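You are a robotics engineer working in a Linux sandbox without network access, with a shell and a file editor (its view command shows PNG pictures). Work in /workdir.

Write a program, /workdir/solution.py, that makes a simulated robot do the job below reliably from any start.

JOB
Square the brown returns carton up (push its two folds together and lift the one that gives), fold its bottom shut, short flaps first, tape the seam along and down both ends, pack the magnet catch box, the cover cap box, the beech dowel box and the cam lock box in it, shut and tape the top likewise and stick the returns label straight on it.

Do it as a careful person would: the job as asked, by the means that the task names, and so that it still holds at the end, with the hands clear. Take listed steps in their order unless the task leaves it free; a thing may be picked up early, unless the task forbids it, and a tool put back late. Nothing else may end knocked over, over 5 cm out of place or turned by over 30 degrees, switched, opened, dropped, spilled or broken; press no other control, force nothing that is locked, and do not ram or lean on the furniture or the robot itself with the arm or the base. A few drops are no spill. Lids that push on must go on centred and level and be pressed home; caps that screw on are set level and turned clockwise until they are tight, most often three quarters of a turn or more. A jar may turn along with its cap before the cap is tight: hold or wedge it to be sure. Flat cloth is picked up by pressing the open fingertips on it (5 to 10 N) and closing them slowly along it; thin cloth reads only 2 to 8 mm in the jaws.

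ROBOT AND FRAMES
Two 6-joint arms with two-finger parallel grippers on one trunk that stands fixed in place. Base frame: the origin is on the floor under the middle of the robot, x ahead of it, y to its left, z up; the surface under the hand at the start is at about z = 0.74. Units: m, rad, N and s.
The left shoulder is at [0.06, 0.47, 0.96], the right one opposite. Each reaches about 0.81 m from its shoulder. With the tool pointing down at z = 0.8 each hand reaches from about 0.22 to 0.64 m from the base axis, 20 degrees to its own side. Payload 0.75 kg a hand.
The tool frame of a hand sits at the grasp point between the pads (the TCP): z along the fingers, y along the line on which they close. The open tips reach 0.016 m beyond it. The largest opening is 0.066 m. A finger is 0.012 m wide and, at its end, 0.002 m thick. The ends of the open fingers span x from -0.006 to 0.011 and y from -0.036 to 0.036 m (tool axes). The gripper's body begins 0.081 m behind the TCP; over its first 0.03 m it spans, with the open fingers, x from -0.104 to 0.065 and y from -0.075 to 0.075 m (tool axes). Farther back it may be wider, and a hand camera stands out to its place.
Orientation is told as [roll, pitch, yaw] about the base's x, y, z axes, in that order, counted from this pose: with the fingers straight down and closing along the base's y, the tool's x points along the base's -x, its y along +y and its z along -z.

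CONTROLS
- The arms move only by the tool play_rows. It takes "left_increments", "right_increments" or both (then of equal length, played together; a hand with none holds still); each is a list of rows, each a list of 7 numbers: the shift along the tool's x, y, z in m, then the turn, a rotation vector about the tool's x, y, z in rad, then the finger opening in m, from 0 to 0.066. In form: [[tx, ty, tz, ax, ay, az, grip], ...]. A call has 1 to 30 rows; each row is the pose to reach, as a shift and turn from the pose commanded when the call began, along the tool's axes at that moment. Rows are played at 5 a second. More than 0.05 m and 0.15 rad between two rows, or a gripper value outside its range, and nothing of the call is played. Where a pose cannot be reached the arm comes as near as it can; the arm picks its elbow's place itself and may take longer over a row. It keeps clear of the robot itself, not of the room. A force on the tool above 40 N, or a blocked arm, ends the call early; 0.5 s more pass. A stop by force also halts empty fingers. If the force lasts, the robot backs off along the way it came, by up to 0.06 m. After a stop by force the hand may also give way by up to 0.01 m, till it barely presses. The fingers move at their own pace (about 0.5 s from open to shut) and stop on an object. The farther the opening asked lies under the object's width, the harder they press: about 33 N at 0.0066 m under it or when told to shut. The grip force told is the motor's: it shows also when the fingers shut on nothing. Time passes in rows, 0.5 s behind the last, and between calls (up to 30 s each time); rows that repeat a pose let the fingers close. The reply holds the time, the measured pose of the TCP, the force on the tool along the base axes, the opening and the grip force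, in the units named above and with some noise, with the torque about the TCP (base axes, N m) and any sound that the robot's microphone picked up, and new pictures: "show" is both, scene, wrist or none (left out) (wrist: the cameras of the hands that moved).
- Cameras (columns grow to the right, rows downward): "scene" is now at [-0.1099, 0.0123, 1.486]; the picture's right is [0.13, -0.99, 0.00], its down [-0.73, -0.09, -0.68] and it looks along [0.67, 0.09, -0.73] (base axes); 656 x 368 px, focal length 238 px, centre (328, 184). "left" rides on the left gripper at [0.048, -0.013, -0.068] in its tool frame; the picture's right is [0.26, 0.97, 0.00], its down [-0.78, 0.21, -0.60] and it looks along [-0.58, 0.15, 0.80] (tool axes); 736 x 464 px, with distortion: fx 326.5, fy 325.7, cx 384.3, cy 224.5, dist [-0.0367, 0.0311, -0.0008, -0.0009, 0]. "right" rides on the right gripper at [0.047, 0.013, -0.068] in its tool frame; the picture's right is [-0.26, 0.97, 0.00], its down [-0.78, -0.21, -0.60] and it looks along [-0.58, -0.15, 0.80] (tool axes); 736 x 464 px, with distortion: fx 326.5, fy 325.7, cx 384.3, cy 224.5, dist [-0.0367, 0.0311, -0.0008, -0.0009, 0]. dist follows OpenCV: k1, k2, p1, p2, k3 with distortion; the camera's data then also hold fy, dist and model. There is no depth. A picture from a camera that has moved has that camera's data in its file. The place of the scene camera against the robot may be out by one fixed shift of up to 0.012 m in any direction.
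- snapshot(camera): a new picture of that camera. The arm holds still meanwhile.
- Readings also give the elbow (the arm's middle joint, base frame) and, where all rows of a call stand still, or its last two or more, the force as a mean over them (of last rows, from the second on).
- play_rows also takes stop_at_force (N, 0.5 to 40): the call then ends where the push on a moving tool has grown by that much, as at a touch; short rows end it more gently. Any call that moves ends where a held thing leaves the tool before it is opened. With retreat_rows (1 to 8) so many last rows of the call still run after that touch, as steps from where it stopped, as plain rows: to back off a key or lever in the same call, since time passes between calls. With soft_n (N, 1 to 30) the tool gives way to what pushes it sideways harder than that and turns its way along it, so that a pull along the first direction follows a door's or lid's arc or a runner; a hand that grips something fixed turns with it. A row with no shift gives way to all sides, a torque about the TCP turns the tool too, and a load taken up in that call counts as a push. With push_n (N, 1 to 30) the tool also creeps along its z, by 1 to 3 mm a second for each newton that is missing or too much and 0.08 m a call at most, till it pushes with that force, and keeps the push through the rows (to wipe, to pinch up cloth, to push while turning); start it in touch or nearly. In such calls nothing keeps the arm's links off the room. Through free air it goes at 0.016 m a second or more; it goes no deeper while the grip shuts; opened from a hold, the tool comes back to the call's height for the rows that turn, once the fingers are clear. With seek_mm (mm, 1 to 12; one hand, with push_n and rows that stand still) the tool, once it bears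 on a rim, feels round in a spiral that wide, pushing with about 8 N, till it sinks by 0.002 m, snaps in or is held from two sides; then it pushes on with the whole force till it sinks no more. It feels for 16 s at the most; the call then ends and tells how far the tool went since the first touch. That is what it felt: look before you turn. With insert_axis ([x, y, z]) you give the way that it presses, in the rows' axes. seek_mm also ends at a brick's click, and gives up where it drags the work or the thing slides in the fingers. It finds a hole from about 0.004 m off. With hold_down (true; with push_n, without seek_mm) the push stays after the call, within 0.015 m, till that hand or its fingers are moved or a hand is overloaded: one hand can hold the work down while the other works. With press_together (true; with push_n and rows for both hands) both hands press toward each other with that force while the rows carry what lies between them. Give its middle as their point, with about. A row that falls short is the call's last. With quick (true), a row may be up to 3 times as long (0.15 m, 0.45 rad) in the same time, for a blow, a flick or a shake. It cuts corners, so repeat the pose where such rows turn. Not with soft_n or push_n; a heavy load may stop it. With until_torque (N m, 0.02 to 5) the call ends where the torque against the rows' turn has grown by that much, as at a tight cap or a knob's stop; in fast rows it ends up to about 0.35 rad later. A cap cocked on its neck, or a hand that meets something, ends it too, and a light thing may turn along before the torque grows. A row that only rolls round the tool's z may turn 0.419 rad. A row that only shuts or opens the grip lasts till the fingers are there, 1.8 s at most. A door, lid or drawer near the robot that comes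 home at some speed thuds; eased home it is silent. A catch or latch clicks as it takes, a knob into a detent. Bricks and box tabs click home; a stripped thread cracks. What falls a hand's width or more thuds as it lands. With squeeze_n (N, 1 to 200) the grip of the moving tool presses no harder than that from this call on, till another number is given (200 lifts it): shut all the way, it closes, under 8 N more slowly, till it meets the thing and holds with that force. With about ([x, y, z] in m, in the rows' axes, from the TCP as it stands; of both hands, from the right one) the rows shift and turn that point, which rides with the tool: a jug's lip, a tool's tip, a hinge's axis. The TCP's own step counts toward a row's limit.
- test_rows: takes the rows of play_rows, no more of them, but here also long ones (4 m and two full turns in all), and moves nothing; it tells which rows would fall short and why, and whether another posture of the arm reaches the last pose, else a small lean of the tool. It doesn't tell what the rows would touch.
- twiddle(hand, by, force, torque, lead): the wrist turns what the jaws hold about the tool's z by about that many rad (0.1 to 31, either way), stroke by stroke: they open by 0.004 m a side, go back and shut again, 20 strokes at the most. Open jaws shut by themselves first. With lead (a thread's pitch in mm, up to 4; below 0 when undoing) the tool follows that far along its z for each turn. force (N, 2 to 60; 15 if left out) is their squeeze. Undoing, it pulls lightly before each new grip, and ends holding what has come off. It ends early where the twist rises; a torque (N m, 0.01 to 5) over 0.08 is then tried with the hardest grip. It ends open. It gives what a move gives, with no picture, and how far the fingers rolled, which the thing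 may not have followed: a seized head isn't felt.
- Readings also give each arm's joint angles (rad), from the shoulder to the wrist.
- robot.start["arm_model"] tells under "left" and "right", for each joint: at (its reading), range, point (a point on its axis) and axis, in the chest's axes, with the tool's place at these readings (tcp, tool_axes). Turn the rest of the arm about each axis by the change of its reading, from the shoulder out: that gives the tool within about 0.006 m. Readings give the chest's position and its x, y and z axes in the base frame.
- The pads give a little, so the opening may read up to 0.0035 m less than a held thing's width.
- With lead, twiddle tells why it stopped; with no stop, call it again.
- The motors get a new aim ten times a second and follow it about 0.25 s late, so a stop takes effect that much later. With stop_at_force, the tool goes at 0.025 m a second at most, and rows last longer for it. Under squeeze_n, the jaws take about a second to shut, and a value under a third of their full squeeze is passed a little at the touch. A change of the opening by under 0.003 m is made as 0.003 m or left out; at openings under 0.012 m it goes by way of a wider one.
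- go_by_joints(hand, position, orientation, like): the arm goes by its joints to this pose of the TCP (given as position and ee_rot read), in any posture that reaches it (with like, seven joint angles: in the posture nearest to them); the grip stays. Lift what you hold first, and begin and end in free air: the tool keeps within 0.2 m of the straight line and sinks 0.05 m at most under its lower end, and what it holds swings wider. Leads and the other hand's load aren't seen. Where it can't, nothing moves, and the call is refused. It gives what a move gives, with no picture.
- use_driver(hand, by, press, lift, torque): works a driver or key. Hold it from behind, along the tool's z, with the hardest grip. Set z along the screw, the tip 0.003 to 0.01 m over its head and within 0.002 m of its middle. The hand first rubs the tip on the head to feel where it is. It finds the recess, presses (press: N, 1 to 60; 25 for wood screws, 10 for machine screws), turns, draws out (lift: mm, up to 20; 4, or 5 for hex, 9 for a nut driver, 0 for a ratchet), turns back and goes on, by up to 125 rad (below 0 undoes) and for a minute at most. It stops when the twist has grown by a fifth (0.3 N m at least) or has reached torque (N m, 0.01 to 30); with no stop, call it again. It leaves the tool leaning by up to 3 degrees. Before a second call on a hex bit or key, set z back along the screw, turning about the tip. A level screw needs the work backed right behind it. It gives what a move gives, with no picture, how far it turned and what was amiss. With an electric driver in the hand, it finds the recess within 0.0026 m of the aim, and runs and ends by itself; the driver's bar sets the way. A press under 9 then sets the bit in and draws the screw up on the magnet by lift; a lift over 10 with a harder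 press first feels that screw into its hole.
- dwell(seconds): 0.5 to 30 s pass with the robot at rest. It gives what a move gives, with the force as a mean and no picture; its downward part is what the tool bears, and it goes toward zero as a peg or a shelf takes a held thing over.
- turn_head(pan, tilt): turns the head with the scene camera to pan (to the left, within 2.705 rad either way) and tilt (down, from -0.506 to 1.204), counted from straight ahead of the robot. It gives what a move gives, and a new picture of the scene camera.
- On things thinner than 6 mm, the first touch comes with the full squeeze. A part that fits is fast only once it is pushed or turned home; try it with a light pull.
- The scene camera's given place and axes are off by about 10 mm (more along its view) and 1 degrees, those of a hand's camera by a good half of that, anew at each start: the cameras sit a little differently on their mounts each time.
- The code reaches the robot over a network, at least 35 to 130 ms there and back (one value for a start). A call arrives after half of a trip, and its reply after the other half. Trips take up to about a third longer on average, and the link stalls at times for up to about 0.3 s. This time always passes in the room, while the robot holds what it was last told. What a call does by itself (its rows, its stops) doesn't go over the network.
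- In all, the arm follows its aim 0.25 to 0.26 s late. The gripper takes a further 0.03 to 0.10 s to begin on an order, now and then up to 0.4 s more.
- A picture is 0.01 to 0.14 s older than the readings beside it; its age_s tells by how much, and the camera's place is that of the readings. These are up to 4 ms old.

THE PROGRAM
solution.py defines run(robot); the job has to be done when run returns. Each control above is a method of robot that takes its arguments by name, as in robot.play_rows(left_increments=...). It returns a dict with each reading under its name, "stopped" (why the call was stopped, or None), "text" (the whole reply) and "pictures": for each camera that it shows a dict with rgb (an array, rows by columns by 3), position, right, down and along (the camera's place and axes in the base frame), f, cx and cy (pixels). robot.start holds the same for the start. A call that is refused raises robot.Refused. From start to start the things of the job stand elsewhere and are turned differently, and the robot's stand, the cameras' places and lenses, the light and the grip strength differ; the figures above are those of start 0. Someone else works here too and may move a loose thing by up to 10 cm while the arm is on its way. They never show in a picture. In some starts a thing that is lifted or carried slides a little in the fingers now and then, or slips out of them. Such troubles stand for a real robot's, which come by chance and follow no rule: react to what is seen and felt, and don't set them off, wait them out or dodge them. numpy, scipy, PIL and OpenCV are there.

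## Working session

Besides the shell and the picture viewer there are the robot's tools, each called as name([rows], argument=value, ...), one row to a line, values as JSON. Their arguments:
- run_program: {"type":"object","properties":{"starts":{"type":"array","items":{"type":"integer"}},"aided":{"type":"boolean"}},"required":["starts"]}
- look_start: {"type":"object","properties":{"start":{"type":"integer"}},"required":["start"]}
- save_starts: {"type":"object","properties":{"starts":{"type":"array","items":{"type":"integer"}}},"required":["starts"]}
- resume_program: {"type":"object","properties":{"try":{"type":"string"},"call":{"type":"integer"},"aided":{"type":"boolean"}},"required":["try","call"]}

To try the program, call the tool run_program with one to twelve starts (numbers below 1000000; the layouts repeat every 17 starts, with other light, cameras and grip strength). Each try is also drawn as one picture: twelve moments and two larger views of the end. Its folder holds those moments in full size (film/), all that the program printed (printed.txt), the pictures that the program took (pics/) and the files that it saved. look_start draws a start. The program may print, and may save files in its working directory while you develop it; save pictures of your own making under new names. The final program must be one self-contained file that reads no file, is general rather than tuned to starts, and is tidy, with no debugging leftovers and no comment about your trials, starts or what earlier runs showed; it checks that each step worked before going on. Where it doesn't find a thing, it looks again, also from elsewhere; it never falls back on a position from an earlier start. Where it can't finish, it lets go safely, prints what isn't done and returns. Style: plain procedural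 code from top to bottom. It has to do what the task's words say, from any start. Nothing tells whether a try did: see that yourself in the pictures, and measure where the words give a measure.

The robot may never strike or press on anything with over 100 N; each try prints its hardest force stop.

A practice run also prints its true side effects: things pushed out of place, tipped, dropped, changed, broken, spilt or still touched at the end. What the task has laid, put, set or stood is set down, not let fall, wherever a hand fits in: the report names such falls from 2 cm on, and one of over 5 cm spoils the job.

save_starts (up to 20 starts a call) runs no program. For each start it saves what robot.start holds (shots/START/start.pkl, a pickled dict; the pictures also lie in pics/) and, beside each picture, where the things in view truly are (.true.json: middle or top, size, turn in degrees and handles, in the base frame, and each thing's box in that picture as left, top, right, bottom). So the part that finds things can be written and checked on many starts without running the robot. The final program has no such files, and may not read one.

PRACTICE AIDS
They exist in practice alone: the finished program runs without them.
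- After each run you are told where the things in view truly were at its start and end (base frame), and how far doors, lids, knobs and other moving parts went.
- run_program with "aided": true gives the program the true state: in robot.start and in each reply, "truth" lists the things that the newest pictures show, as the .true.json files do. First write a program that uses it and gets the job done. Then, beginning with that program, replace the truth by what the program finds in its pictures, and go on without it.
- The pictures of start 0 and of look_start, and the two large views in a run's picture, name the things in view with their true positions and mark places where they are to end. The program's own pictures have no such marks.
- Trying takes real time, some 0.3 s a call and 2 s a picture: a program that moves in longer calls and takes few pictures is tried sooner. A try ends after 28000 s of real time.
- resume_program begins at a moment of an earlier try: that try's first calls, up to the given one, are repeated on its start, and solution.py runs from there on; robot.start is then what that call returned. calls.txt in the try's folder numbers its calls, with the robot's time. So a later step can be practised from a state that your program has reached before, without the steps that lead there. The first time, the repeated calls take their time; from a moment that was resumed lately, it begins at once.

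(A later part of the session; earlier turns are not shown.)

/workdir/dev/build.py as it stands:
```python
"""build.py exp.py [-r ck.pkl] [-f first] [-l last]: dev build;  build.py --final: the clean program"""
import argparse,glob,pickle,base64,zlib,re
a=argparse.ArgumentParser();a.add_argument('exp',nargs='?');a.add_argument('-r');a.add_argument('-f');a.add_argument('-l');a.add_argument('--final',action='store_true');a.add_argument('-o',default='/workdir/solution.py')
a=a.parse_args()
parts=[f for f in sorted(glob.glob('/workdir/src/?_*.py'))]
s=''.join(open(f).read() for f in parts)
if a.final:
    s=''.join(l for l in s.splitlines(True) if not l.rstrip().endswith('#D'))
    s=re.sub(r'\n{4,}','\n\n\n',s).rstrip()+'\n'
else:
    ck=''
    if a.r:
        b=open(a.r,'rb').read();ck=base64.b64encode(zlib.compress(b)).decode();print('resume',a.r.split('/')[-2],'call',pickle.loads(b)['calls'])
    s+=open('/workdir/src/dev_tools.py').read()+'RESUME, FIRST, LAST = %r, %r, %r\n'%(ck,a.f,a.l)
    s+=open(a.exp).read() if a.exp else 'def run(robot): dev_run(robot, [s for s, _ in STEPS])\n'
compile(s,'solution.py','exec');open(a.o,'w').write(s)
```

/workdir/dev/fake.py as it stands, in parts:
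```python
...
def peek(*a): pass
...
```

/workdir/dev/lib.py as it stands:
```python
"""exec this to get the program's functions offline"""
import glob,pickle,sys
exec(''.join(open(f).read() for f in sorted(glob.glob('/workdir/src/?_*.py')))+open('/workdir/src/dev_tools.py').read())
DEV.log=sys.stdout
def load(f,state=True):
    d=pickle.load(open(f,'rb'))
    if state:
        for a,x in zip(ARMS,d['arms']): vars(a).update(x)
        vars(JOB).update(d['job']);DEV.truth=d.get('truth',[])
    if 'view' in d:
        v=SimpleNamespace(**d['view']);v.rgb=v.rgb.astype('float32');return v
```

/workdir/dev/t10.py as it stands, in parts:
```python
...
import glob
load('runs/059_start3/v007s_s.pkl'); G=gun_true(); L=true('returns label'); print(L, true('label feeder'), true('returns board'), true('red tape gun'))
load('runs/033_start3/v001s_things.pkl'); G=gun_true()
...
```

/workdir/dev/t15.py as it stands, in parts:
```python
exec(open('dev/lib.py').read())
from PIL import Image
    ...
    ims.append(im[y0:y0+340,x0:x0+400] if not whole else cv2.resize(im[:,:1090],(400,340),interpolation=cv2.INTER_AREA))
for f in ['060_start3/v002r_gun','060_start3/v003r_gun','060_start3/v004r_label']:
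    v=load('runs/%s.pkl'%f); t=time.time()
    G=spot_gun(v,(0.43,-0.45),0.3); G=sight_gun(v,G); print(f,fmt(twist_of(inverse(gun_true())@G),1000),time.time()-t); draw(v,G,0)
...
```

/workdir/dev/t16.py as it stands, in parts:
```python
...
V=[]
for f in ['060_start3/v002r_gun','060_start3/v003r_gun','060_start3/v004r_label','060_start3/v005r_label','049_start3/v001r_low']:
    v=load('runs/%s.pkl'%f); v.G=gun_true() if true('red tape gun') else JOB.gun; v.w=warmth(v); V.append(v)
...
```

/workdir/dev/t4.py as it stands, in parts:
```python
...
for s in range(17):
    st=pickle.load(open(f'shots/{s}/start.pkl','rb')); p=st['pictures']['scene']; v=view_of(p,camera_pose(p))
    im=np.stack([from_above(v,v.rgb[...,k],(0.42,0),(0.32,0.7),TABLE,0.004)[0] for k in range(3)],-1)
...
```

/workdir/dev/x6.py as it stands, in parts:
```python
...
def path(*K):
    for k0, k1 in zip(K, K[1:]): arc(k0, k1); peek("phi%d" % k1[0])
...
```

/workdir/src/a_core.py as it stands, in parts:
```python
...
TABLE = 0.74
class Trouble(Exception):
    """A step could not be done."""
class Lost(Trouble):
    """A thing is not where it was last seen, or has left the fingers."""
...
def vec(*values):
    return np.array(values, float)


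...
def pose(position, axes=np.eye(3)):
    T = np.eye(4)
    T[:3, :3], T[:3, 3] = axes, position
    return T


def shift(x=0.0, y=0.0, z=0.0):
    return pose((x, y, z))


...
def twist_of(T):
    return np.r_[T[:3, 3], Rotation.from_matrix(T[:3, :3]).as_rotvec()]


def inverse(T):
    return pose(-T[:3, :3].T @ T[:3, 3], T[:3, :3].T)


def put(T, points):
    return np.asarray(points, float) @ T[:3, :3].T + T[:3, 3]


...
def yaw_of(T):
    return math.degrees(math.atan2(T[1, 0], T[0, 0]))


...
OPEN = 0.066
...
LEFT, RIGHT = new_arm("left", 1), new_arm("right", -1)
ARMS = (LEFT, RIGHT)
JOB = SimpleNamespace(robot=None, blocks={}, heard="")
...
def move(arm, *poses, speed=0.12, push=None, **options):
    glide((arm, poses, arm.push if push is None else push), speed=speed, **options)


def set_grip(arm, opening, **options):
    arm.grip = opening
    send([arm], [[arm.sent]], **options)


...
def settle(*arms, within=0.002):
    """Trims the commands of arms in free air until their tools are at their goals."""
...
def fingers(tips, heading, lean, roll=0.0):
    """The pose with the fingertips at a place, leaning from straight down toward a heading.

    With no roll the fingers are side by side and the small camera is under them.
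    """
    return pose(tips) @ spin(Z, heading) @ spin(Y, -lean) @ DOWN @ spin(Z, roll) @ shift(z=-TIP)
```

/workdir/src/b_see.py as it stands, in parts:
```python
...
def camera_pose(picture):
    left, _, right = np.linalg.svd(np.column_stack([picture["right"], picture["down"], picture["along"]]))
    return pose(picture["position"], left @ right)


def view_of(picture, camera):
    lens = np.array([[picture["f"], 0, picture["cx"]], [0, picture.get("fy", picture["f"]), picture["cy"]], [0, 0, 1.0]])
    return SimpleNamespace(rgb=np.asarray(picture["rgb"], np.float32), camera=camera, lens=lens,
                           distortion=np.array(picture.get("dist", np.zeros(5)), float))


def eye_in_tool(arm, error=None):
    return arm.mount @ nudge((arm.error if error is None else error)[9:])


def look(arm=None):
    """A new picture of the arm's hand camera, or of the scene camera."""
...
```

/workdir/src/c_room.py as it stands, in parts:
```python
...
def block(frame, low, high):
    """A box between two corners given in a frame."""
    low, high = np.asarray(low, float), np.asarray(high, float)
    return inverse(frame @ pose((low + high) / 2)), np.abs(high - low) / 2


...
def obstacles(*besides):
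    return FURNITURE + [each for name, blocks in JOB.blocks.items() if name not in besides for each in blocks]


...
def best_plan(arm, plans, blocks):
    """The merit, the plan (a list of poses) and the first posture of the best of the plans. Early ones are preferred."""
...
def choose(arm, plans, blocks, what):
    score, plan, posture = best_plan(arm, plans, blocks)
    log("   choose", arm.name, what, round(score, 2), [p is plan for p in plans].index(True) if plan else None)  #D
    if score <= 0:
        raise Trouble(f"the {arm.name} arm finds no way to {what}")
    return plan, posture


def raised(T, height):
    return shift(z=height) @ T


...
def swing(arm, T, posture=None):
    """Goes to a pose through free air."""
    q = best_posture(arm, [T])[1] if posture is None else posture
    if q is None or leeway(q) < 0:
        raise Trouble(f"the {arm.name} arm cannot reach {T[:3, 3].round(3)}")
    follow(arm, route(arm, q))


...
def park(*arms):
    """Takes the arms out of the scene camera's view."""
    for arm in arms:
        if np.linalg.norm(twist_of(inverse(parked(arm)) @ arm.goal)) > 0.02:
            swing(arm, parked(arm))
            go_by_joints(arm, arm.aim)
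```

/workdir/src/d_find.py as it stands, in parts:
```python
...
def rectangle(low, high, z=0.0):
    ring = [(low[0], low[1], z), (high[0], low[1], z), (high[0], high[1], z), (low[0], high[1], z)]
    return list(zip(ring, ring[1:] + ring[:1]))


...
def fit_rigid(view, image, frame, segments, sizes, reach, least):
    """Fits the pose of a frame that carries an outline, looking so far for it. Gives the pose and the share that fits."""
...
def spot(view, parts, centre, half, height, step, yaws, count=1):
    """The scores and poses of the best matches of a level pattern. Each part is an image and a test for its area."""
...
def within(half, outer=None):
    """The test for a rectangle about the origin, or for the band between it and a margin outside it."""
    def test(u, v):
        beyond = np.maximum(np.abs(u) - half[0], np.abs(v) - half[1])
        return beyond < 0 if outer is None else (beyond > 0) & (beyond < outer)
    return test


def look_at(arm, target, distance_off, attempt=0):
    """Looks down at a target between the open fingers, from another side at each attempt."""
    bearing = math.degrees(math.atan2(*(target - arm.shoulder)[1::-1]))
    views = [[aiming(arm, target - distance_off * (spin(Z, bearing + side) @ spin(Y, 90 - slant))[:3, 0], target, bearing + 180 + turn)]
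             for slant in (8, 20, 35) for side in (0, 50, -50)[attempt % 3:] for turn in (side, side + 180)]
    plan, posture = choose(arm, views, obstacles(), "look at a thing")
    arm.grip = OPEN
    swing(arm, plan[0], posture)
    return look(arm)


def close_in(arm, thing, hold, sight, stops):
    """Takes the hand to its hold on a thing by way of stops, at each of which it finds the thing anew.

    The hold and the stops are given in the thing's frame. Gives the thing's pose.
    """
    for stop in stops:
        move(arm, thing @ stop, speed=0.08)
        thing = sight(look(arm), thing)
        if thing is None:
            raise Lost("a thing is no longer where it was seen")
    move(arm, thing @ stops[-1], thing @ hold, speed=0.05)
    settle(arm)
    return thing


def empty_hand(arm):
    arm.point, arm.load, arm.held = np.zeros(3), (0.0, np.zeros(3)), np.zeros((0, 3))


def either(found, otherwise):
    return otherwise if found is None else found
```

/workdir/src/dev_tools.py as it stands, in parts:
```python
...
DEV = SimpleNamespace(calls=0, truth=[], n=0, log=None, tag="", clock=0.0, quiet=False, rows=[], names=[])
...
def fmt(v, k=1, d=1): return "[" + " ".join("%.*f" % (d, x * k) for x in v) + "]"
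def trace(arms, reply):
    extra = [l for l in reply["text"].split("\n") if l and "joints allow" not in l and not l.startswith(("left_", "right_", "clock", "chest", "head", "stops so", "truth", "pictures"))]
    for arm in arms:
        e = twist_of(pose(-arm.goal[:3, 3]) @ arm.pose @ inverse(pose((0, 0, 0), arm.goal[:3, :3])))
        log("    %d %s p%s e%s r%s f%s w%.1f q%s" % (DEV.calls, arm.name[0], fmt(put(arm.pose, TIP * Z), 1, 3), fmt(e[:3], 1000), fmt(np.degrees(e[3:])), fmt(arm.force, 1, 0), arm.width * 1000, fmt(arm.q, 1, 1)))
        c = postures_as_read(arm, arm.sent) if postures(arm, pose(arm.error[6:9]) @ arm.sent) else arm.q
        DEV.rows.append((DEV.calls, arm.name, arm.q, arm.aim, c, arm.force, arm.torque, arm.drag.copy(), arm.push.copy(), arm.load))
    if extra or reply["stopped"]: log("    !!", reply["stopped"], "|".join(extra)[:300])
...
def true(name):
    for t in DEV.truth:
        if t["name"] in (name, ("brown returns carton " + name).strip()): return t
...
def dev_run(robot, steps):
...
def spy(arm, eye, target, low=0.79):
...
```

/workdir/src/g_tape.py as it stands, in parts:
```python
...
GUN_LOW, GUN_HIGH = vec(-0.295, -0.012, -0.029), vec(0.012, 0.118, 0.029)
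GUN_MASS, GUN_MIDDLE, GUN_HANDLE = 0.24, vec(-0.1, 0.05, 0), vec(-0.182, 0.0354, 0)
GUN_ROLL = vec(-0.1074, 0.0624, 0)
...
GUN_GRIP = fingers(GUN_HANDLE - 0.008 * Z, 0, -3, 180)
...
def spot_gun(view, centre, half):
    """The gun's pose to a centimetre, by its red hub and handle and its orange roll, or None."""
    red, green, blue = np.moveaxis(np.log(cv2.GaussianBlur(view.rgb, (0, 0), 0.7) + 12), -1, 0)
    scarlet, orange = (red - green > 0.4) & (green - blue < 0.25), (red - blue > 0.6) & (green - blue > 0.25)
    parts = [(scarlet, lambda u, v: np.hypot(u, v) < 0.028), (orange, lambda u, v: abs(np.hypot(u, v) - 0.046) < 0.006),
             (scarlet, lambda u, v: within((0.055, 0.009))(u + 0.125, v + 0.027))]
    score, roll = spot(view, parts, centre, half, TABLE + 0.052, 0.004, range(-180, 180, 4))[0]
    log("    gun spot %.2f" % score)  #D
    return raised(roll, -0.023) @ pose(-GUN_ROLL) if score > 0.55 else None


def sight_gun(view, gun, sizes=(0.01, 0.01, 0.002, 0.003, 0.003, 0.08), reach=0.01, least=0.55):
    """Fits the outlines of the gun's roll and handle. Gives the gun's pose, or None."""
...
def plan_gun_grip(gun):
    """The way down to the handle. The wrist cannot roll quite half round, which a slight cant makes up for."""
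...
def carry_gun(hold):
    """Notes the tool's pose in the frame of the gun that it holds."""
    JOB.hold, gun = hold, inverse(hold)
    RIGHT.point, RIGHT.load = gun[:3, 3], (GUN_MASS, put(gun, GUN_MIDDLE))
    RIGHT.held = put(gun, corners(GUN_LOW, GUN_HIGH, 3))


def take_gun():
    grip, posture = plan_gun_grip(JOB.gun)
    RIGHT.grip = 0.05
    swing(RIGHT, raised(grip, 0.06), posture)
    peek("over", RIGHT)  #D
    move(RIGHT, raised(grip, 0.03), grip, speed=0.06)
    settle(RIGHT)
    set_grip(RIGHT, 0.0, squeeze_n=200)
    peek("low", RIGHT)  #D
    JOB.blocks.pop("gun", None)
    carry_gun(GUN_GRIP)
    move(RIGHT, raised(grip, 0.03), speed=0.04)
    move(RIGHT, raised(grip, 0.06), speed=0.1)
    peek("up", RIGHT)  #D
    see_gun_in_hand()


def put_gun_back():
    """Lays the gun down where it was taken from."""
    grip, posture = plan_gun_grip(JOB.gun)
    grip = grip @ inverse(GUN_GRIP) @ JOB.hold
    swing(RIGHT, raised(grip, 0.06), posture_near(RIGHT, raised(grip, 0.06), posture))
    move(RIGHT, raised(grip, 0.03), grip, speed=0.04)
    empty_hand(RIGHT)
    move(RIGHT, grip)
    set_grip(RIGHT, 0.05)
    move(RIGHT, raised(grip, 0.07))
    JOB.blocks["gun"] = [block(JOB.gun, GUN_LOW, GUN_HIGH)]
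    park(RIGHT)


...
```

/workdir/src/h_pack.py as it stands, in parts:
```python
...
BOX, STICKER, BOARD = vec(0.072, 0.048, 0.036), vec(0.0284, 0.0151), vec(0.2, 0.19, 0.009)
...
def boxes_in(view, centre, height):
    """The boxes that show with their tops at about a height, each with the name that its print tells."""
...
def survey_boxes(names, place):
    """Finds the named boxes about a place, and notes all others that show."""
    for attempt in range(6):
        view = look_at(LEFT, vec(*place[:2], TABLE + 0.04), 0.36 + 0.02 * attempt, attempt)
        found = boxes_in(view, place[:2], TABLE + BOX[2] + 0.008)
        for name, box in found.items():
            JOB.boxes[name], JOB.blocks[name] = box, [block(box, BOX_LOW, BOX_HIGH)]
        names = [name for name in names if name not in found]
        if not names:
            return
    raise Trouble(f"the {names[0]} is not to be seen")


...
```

View /workdir/dev/v.png

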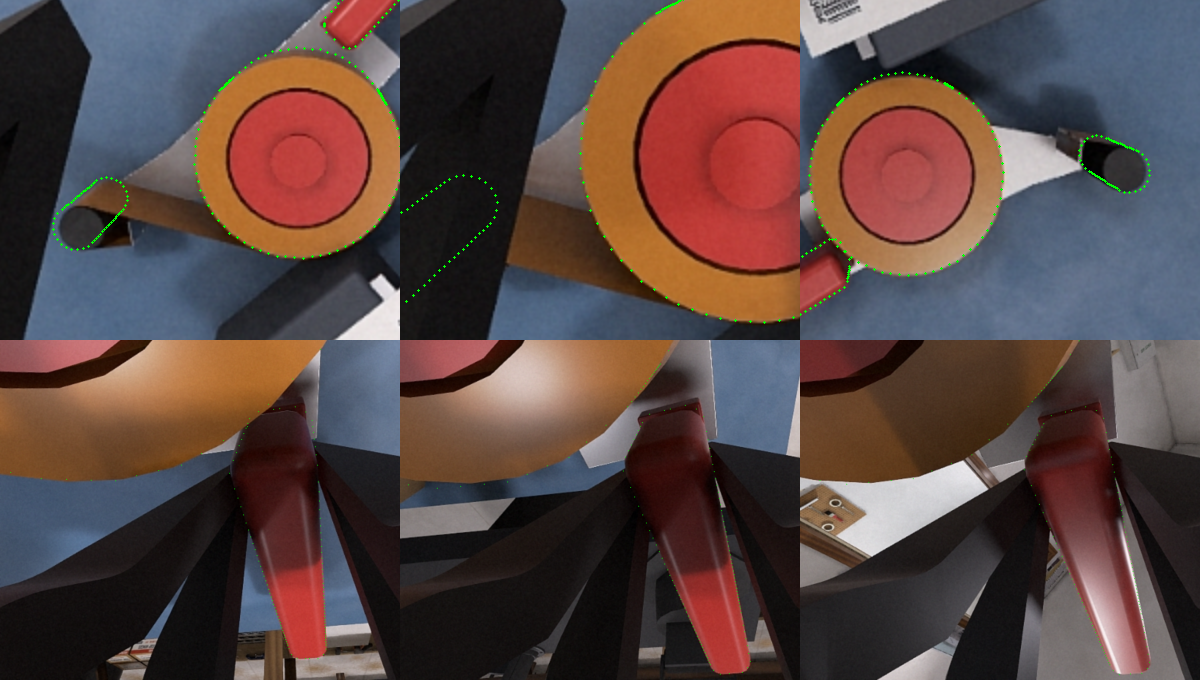

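```bash
cd /workdir; python3 - <<'E'
s=open('src/d_find.py').read()
s=s.replace('''def close_in(''','''def find(arm, what, spot_in, sight_in, middle, last=None):
    """Finds a thing from afar with the scene camera, else about where it was, and then exactly with a hand camera."""
    place = None if last is None else put(last, middle)
    for attempt in range(6):
        if attempt:
            park(*ARMS)
        rough = spot_in(look(), (0.42, 0.0), 0.75)
        place = place if rough is None else put(rough, middle)
        target = either(place, vec(0.45, (0.3 + 0.25 * (attempt % 2)) * arm.side, TABLE))
        view = look_at(arm, target, 0.3 + 0.02 * attempt, attempt)
        near = spot_in(view, target[:2], 0.25)
        thing = None if near is None else sight_in(view, near)
        if thing is not None:
            return thing
    raise Trouble(f"the {what} is not to be seen")


def close_in(''')
open('src/d_find.py','w').write(s)

s=open('src/g_tape.py').read()
i=s.index("def take_gun():"); j=s.index("def put_gun_back():")
s=s[:i]+'''def find_gun():
    JOB.gun = find(RIGHT, "tape gun", spot_gun, sight_gun, GUN_MIDDLE - 0.04 * X, JOB.gun)
    JOB.blocks["gun"] = [block(JOB.gun, GUN_LOW, GUN_HIGH)]


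def see_gun_in_hand():
    """Finds how the gun has settled between the fingers."""
    view = look(RIGHT)
    tool = view.camera @ inverse(eye_in_tool(RIGHT))
    if not 0.017 < RIGHT.width < 0.028:
        raise Lost("the tape gun is not between the fingers")
    gun = sight_gun(view, tool @ inverse(JOB.hold), (0.006, 0.0015, 0.006, 0.015, 0.12, 0.015), 0.008, 0.35)
    carry_gun(JOB.hold if gun is None else inverse(gun) @ tool)


def lift_gun():
    grip, posture = plan_gun_grip(JOB.gun)
    RIGHT.grip, hold = 0.05, inverse(JOB.gun) @ grip
    swing(RIGHT, raised(grip, 0.06), posture)
    JOB.gun = close_in(RIGHT, JOB.gun, hold, lambda view, gun: sight_gun(view, gun, least=0.45), [raised(hold, 0.06)])
    set_grip(RIGHT, 0.0, squeeze_n=200)
    del JOB.blocks["gun"]
    carry_gun(GUN_GRIP)
    move(RIGHT, raised(RIGHT.goal, 0.02), speed=0.03)
    move(RIGHT, raised(RIGHT.goal, 0.04), speed=0.08)
    see_gun_in_hand()


def take_gun():
    for _ in range(5):
        try:
            return lift_gun()
        except Lost as why:
            log("   LOST", why)  #D
            empty_hand(RIGHT)
            find_gun()
    raise Trouble("the tape gun cannot be held")


'''+s[j:]
open('src/g_tape.py','w').write(s)
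open('src/i_label.py','w').write('''

# ---------------------------------------------------------------- the label

# The label's frame lies at its middle, with x from the end that hangs over the feeder's edge to the other end.
LABEL, LABEL_HEIGHT = vec(0.057, 0.038), 0.075
FEEDER_LOW, FEEDER_HIGH = vec(-0.034, -0.06, -LABEL_HEIGHT), vec(0.086, 0.06, 0)


def whiteness(view):
    return np.log(cv2.GaussianBlur(view.rgb, (0, 0), 0.7).min(axis=-1) + 12)


def spot_label(view, centre, half):
    """The label's pose to a centimetre, by its white paper on the dark feeder, or None."""
    light = whiteness(view)
    level = np.percentile(light, 97) - 0.6
    parts = [(light > level, within(LABEL - 0.003)), (light < level, within(LABEL + 0.002, 0.012)),
             (view.rgb.max(axis=-1) < 0.8 * math.exp(level) + 12, lambda u, v: within(LABEL + 0.002, 0.016)(u, v) & (u > -0.02))]
    score, label = spot(view, parts, centre, half, TABLE + LABEL_HEIGHT, 0.003, range(-75, 76, 3))[0]
    log("    label spot %.2f" % score)  #D
    return label if score > 0.7 else None


def sight_label(view, label, sizes=(0.01, 0.01, 0.002, 0.003, 0.003, 0.1), least=0.6):
    found, share = fit_rigid(view, whiteness(view), label, rectangle(-LABEL, LABEL), sizes, 0.006, 0.15)
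    log("    label", fmt(twist_of(inverse(label) @ found), 1000), "%.2f" % share)  #D
    return found if share > least else None


def find_label():
    JOB.label = find(RIGHT, "label", spot_label, sight_label, 0 * X, JOB.label)
    JOB.blocks["feeder"] = [block(JOB.label, FEEDER_LOW, FEEDER_HIGH)]
''')
E
cat > dev/t17.py <<'E'
exec(open('dev/lib.py').read())
for f in ['060_start3/v002r_gun','060_start3/v004r_label','060_start3/v005r_label']:
    v=load('runs/%s.pkl'%f); L=spot_label(v,(0.5,-0.3),0.25); L=sight_label(v,L); print(L[:3,3].round(4),yaw_of(L))
sys.path.insert(0,'dev'); from lay import T
DEV.log=open('/dev/null','w'); msgs=[]
def log(*a): msgs.append(' '.join(map(str,a)).split()[-1])
for s in range(17):
    st=pickle.load(open(f'shots/{s}/start.pkl','rb')); p=st['pictures']['scene']; v=view_of(p,camera_pose(p)); t=T(s); msgs.clear()
    L=spot_label(v,(0.42,0),0.75); G=spot_gun(v,(0.42,0),0.75)
    print(s,msgs,None if L is None else (fmt(L[:2,3]-t['returns label']['centre'][:2],1000,0),round(yaw_of(L)-t['returns label']['yaw']-90)),None if G is None else (fmt(put(G,(-0.1417,0.0544,0))[:2],1,3),round(yaw_of(G))))
E
python3 dev/t17.py
```

```text
    label spot 0.97
    label [-1.9 -3.7 5.9 1.7 -0.8 7.0] 0.96
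[ 0.5121 -0.3347  0.8209] 0.40149483861680296
    label spot 0.96
    label [-1.2 -1.6 5.4 0.5 -0.2 5.1] 0.98
[ 0.5128 -0.3326  0.8204] 0.29090670675012353
    label spot 0.96
    label [-1.0 -2.1 4.4 0.8 -0.2 5.4] 0.98
[ 0.513  -0.3331  0.8194] 0.31181405498859344
0 ['0.83', '1.00'] ('[8 -26]', 0) ('[0.423 -0.568]', -16)
1 ['0.87', '0.64'] ('[-256 -183]', 2) ('[0.707 0.444]', -4)
2 ['0.92', '0.81'] ('[1 -4]', 0) ('[0.571 -0.504]', -16)
3 ['0.93', '0.98'] ('[5 -4]', 0) ('[0.443 -0.464]', -4)
4 ['0.96', '0.99'] ('[2 6]', 0) ('[0.487 -0.516]', -4)
5 ['0.97', '0.85'] ('[-27 31]', 0) ('[0.435 -0.449]', -8)
6 ['0.87', '0.99'] ('[7 -19]', 1) ('[0.524 -0.562]', 0)
7 ['0.93', '1.00'] ('[5 9]', 0) ('[0.443 -0.408]', -4)
8 ['0.97', '0.96'] ('[-41 29]', 1) ('[0.376 -0.554]', 0)
9 ['0.92', '0.98'] ('[-3 6]', 3) ('[0.504 -0.526]', 0)
10 ['0.93', '0.99'] ('[7 -2]', 2) ('[0.460 -0.492]', 4)
11 ['0.88', '0.99'] ('[-29 18]', 2) ('[0.395 -0.529]', -8)
12 ['0.92', '0.92'] ('[11 20]', -1) ('[0.451 -0.520]', -16)
13 ['0.93', '0.99'] ('[-6 2]', -1) ('[0.419 -0.565]', -8)
14 ['0.83', '0.99'] ('[6 -18]', 3) ('[0.455 -0.628]', -16)
15 ['0.83', '0.56'] ('[-28 -8]', 66) ('[0.732 0.510]', 0)
16 ['0.94', '0.99'] ('[7 -11]', -1) ('[0.455 -0.554]', -20)
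```

```bash
cd /workdir; python3 - <<'E'
s=open('src/d_find.py').read()
i=s.index("def find("); j=s.index("def close_in(")
s=s[:i]+'''def find(arm, what, spot_in, sight_in, middle, last=None):
    """Finds a thing exactly with a hand camera: where the scene camera suggests, where it last was, or anywhere."""
    for attempt in range(3):
        places = [put(rough, middle) for rough in spot_in(look(), (0.42, 0.0), 0.75) + [last] if rough is not None]
        for place in places + [vec(0.45, aside * arm.side, TABLE) for aside in (0.25, 0.55)] * (attempt > 0):
            view = look_at(arm, place, 0.3 + 0.04 * attempt, attempt)
            for rough in spot_in(view, place[:2], 0.25) if view else []:
                thing = sight_in(view, rough)
                if thing is not None:
                    return thing
        park(*ARMS)
    raise Trouble(f"the {what} is not to be seen")


'''+s[j:]
s=s.replace('''    """Looks down at a target between the open fingers, from another side at each attempt."""''','''    """Looks down at a target between the open fingers, from another side at each attempt. Gives the view, or None."""''')
s=s.replace('''    plan, posture = choose(arm, views, obstacles(), "look at a thing")
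    arm.grip = OPEN
''','''    score, plan, posture = best_plan(arm, views, obstacles())
    if score <= 0:
        return None
    arm.grip = OPEN
''')
open('src/d_find.py','w').write(s)
s=open('src/h_pack.py').read()
s=s.replace("found = boxes_in(view, place[:2], TABLE + BOX[2] + 0.008)","found = boxes_in(view, place[:2], TABLE + BOX[2] + 0.008) if view else {}")
open('src/h_pack.py','w').write(s)
s=open('src/g_tape.py').read()
s=s.replace('''"""The gun's pose to a centimetre, by its red hub and handle and its orange roll, or None."""''','''"""Likely poses of the gun, to a centimetre, by its red hub and handle and its orange roll."""''')
s=s.replace('''    score, roll = spot(view, parts, centre, half, TABLE + 0.052, 0.004, range(-180, 180, 4))[0]
    log("    gun spot %.2f" % score)  #D
    return raised(roll, -0.023) @ pose(-GUN_ROLL) if score > 0.55 else None
''','''    found = spot(view, parts, centre, half, TABLE + 0.052, 0.004, range(-180, 180, 4), 2)
    log("    gun spot", [round(float(f[0]), 2) for f in found])  #D
    return [raised(roll, -0.023) @ pose(-GUN_ROLL) for score, roll in found if score > 0.68]
''')
open('src/g_tape.py','w').write(s)
s=open('src/i_label.py').read()
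s=s.replace("return np.log(cv2.GaussianBlur(view.rgb, (0, 0), 0.7).min(axis=-1) + 12)","return cv2.GaussianBlur(view.rgb, (0, 0), 0.7).min(axis=-1)")
s=s.replace("np.percentile(light, 97) - 0.6","0.55 * np.percentile(light, 97)").replace("< 0.8 * math.exp(level) + 12","< 0.8 * level + 16").replace("sizes, 0.006, 0.15)","sizes, 0.006, 20)")
s=s.replace('''"""The label's pose to a centimetre, by its white paper on the dark feeder, or None."""''','''"""Likely poses of the label, to a centimetre, by its white paper on the dark feeder."""''')
s=s.replace('''    score, label = spot(view, parts, centre, half, TABLE + LABEL_HEIGHT, 0.003, range(-75, 76, 3))[0]
    log("    label spot %.2f" % score)  #D
    return label if score > 0.7 else None
''','''    found = spot(view, parts, centre, half, TABLE + LABEL_HEIGHT, 0.003, range(-75, 76, 3), 3)
    log("    label spot", [round(float(f[0]), 2) for f in found])  #D
    return [label for score, label in found if score > 0.75]
''')
open('src/i_label.py','w').write(s)
s=open('dev/t17.py').read().split("sys.path")[0].replace("L=sight_label(v,L)","L=sight_label(v,L[0])")
open('dev/t17.py','w').write(s)
E
python3 dev/t17.py
cat > dev/w5.py <<'E'
def things():
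    JOB.label = None; find_label(); find_gun(); park(RIGHT); log("label", JOB.label[:3, 3], yaw_of(JOB.label), true("returns label"))
def pinch():
    L = JOB.label
    def way(tilt, roll):
        g = fingers((0.013 - LABEL[0], 0, 0), 0, 90 - tilt, roll)
        return [L @ shift(*d) @ g for d in ((-0.04, 0, 0.012), (-0.02, 0, 0.003), (0, 0, 0), (0.008, 0, 0.02), (0.03, 0, 0.075), (0.035, 0, 0.14))]
    plan, posture = choose(RIGHT, [way(t, r) for t in (28, 33) for r in (90, -90)], obstacles("feeder"), "the label")
    spy(LEFT, put(L, (-0.03, 0.2, 0.14)), put(L, (0, 0, 0.03)), 0.88)
    RIGHT.grip = 0.024; swing(RIGHT, plan[0], posture); peek("pre", RIGHT)
    move(RIGHT, *plan[1:3], speed=0.04); settle(RIGHT); peek("at", RIGHT); peek("at", LEFT)
    set_grip(RIGHT, 0.0); peek("shut", LEFT)
    for T in plan[3:]:
        move(RIGHT, T, speed=0.03); peek("peel", LEFT); log([(t["name"], t["centre"], t.get("yaw"), t.get("tilt"), t.get("foot_top_z")) for t in DEV.truth if "label" in t["name"]])
    peek("held", RIGHT)
def run(robot): dev_run(robot, [close_up_boxes, fold_short_flaps, fold_long_flaps, things, tape_seam, pinch])
E
python3 dev/build.py dev/w5.py -r runs/064_start3/ck_check.pkl -f close_up_boxes
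```

```text
    label spot [0.96, 0.68, 0.61]
    label [-1.5 -2.8 4.5 1.0 -0.8 6.8] 0.97
[ 0.5125 -0.3338  0.8195] 0.38813993741231084
    label spot [0.96, 0.69, 0.61]
    label [-1.2 -1.4 4.0 0.3 -0.2 4.8] 0.98
[ 0.5128 -0.3324  0.819 ] 0.27482436830983054
    label spot [0.96, 0.72, 0.68]
    label [-0.9 -2.0 3.7 0.6 -0.3 5.2] 0.98
[ 0.5131 -0.333   0.8187] 0.2990426039526796
resume 064_start3 call 518
```

resume_program(try="064_start3", call=518, aided=true)

```text
start 3: the program ran to its end; ended at 928 s after 78 calls; force stops 0; side effects: returns gun is still touched; picture: runs/067_start3/film.png
truly, at the start (base frame, m): brown returns carton middle [0.41, 0.005, 0.742], turned -90.0 degrees; magnet catch box middle [0.447, 0.315, 0.767], turned 159.0 degrees; brown returns carton inside top [0.365, 0.005, 0.818], turned -90.0 degrees; cover cap box middle [0.35, 0.353, 0.767], turned 159.0 degrees; beech dowel box middle [0.412, 0.225, 0.767], turned 159.0 degrees; cam lock box middle [0.315, 0.263, 0.767], turned 159.0 degrees; returns label middle [0.514, -0.335, 0.815], turned -90.0 degrees; returns board middle [0.381, 0.289, 0.744], turned 159.0 degrees; brown returns carton back bottom flap middle [0.321, -0.145, 0.751], turned to 0.0 degrees (shut 90.0, open 0.0); brown returns carton front bottom flap middle [0.321, 0.005, 0.742], turned to 0.0 degrees (shut 90.0, open 0.0); brown returns carton back wall middle [0.41, -0.145, 0.751], turned to 178.0 degrees (shut 90.0, open 0.0); brown returns carton left bottom flap middle [0.325, 0.035, 0.748], turned to 0.0 degrees (shut 90.0, open 0.0); brown returns carton left wall middle [0.41, 0.035, 0.748], turned to 2.0 degrees (shut 90.0, open 0.0); brown returns carton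 back top flap middle [0.499, -0.145, 0.751], turned to 0.0 degrees (shut 90.0, open 0.0); brown returns carton front top flap middle [0.499, 0.005, 0.742], turned to 0.0 degrees (shut 90.0, open 0.0); brown returns carton left top flap middle [0.495, 0.035, 0.748], turned to 0.0 degrees (shut 90.0, open 0.0)
truly, at the end (base frame, m): brown returns carton middle [0.447, 0.051, 0.792], turned -53.0 degrees; magnet catch box middle [0.432, 0.005, 0.765], turned -144.0 degrees; cover cap box middle [0.401, 0.045, 0.765], turned -144.0 degrees; beech dowel box middle [0.371, -0.041, 0.765], turned 37.0 degrees; cam lock box middle [0.312, 0.264, 0.767], turned 157.0 degrees; returns label middle [0.514, -0.335, 0.815], turned -90.0 degrees; red tape gun middle [0.444, -0.468, 0.828], turned 7.0 degrees; label feeder middle [0.54, -0.335, 0.777], turned -90.0 degrees; returns board middle [0.381, 0.289, 0.744], turned 159.0 degrees; brown returns carton right wall middle [0.451, -0.082, 0.792], turned to 88.2 degrees (shut 90.0, open 0.0); brown returns carton right top flap middle [0.427, -0.052, 0.837], turned to 92.8 degrees (shut 90.0, open 0.0); brown returns carton left wall middle [0.322, 0.089, 0.792], turned to 88.2 degrees (shut 90.0, open 0.0); brown returns carton left top flap middle [0.346, 0.059, 0.838], turned to 92.0 degrees (shut 90.0, open 0.0); brown returns carton right bottom flap middle [0.427, -0.052, 0.746], turned to 89.8 degrees (shut 90.0, open 0.0)
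truly, parts that move: brown returns carton back bottom flap turns from 90 (shut) to 0 (open) degrees: 0 at the start, 0 to 90.3 on the way, 90.2 at the end; brown returns carton front bottom flap turns from 90 (shut) to 0 (open) degrees: 0 at the start, 0 to 90.2 on the way, 90.2 at the end; brown returns carton back wall turns from 90 (shut) to 0 (open) degrees: 178 at the start, 91.8 to 178 on the way, 91.8 at the end; brown returns carton left bottom flap turns from 90 (shut) to 0 (open) degrees: 0 at the start, 0 to 90 on the way, 89.9 at the end; brown returns carton left wall turns from 90 (shut) to 0 (open) degrees: 2 at the start, 2 to 88.2 on the way, 88.2 at the end; brown returns carton back top flap turns from 90 (shut) to 0 (open) degrees: 0 at the start, -37.7 to 90.5 on the way, 52.5 at the end; brown returns carton front top flap turns from 90 (shut) to 0 (open) degrees: 0 at the start, -36.9 to 90.4 on the way, 52.4 at the end; brown returns carton left top flap turns from 90 (shut) to 0 (open) degrees: 0 at the start, -0.6 to 154.7 on the way, 92 at the end
FAILED <run_path>.Trouble: the left arm finds no way to hold the carton down
```

```bash
cd /workdir; dev/lg 067 fold_long 150 | grep -v "^    [0-9]* [lr] p\|route" | tail -75
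```

```text
== fold_long_flaps call 558 t=856 real 103
   places fold the long flaps 1.0
  v007s_bent t=878 K[0.387 0.003 0.792] x[-0.60 0.80 -0.00] z[-0.00 0.00 1.00] phi=88.2 bb=90 bt=90 fb=90 ft=90 lt=92 rb=90 rt=93
  v008s_fold_long_flaps t=898 K[0.386 0.003 0.792] x[-0.60 0.80 -0.00] z[-0.00 0.00 1.00] phi=88.2 lt=92
    carton (0.388 0.006 127.1) skew -2.2 flaps [51 50 90 90] share 0.96 ERR [1.7 2.8] 0.3 skew -1.8
== things call 578 t=898 real 160
  v009s_things t=898 K[0.386 0.003 0.792] x[-0.60 0.80 -0.00] z[-0.00 0.00 1.00] phi=88.2 lt=92
    label spot [0.91, 0.79, 0.79]
  v010r_things t=904 
    label spot [0.93, 0.64, 0.6]
    label [0.8 -1.6 3.8 0.3 -0.2 5.5] 0.98
  v011s_things t=904 K[0.387 0.003 0.792] x[-0.60 0.80 -0.00] z[0.00 0.00 1.00] phi=88.2 bt=52 ft=52 lt=92 rb=90 rt=93
    gun spot [0.99, 0.6]
  v012r_things t=910 
    gun spot [1.0, 0.4]
    gun [0.7 0.3 0.7 -2.3 -3.1 -6.4] 0.92
label [ 0.51284256 -0.33255456  0.81875239] 0.31328033340738903 {'name': 'returns label', 'centre': [0.514, -0.335, 0.815], 'size': [0.076, 0.114, 0.0
== tape_seam call 586 t=914 real 180
  v013r_tape_seam t=920 
    gun [0.2 0.5 0.8 -3.2 0.0 -4.4] 0.82
  v014r_tape_seam t=928 
    gun [0.8 -1.2 1.6 -23.0 -12.9 -2.9] 0.64
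FAILED <run_path>.Trouble: the left arm finds no way to hold the carton down ['line 1839, in dev_run', 'line 1524, in tape_seam', 'line 1356, in hold_
```

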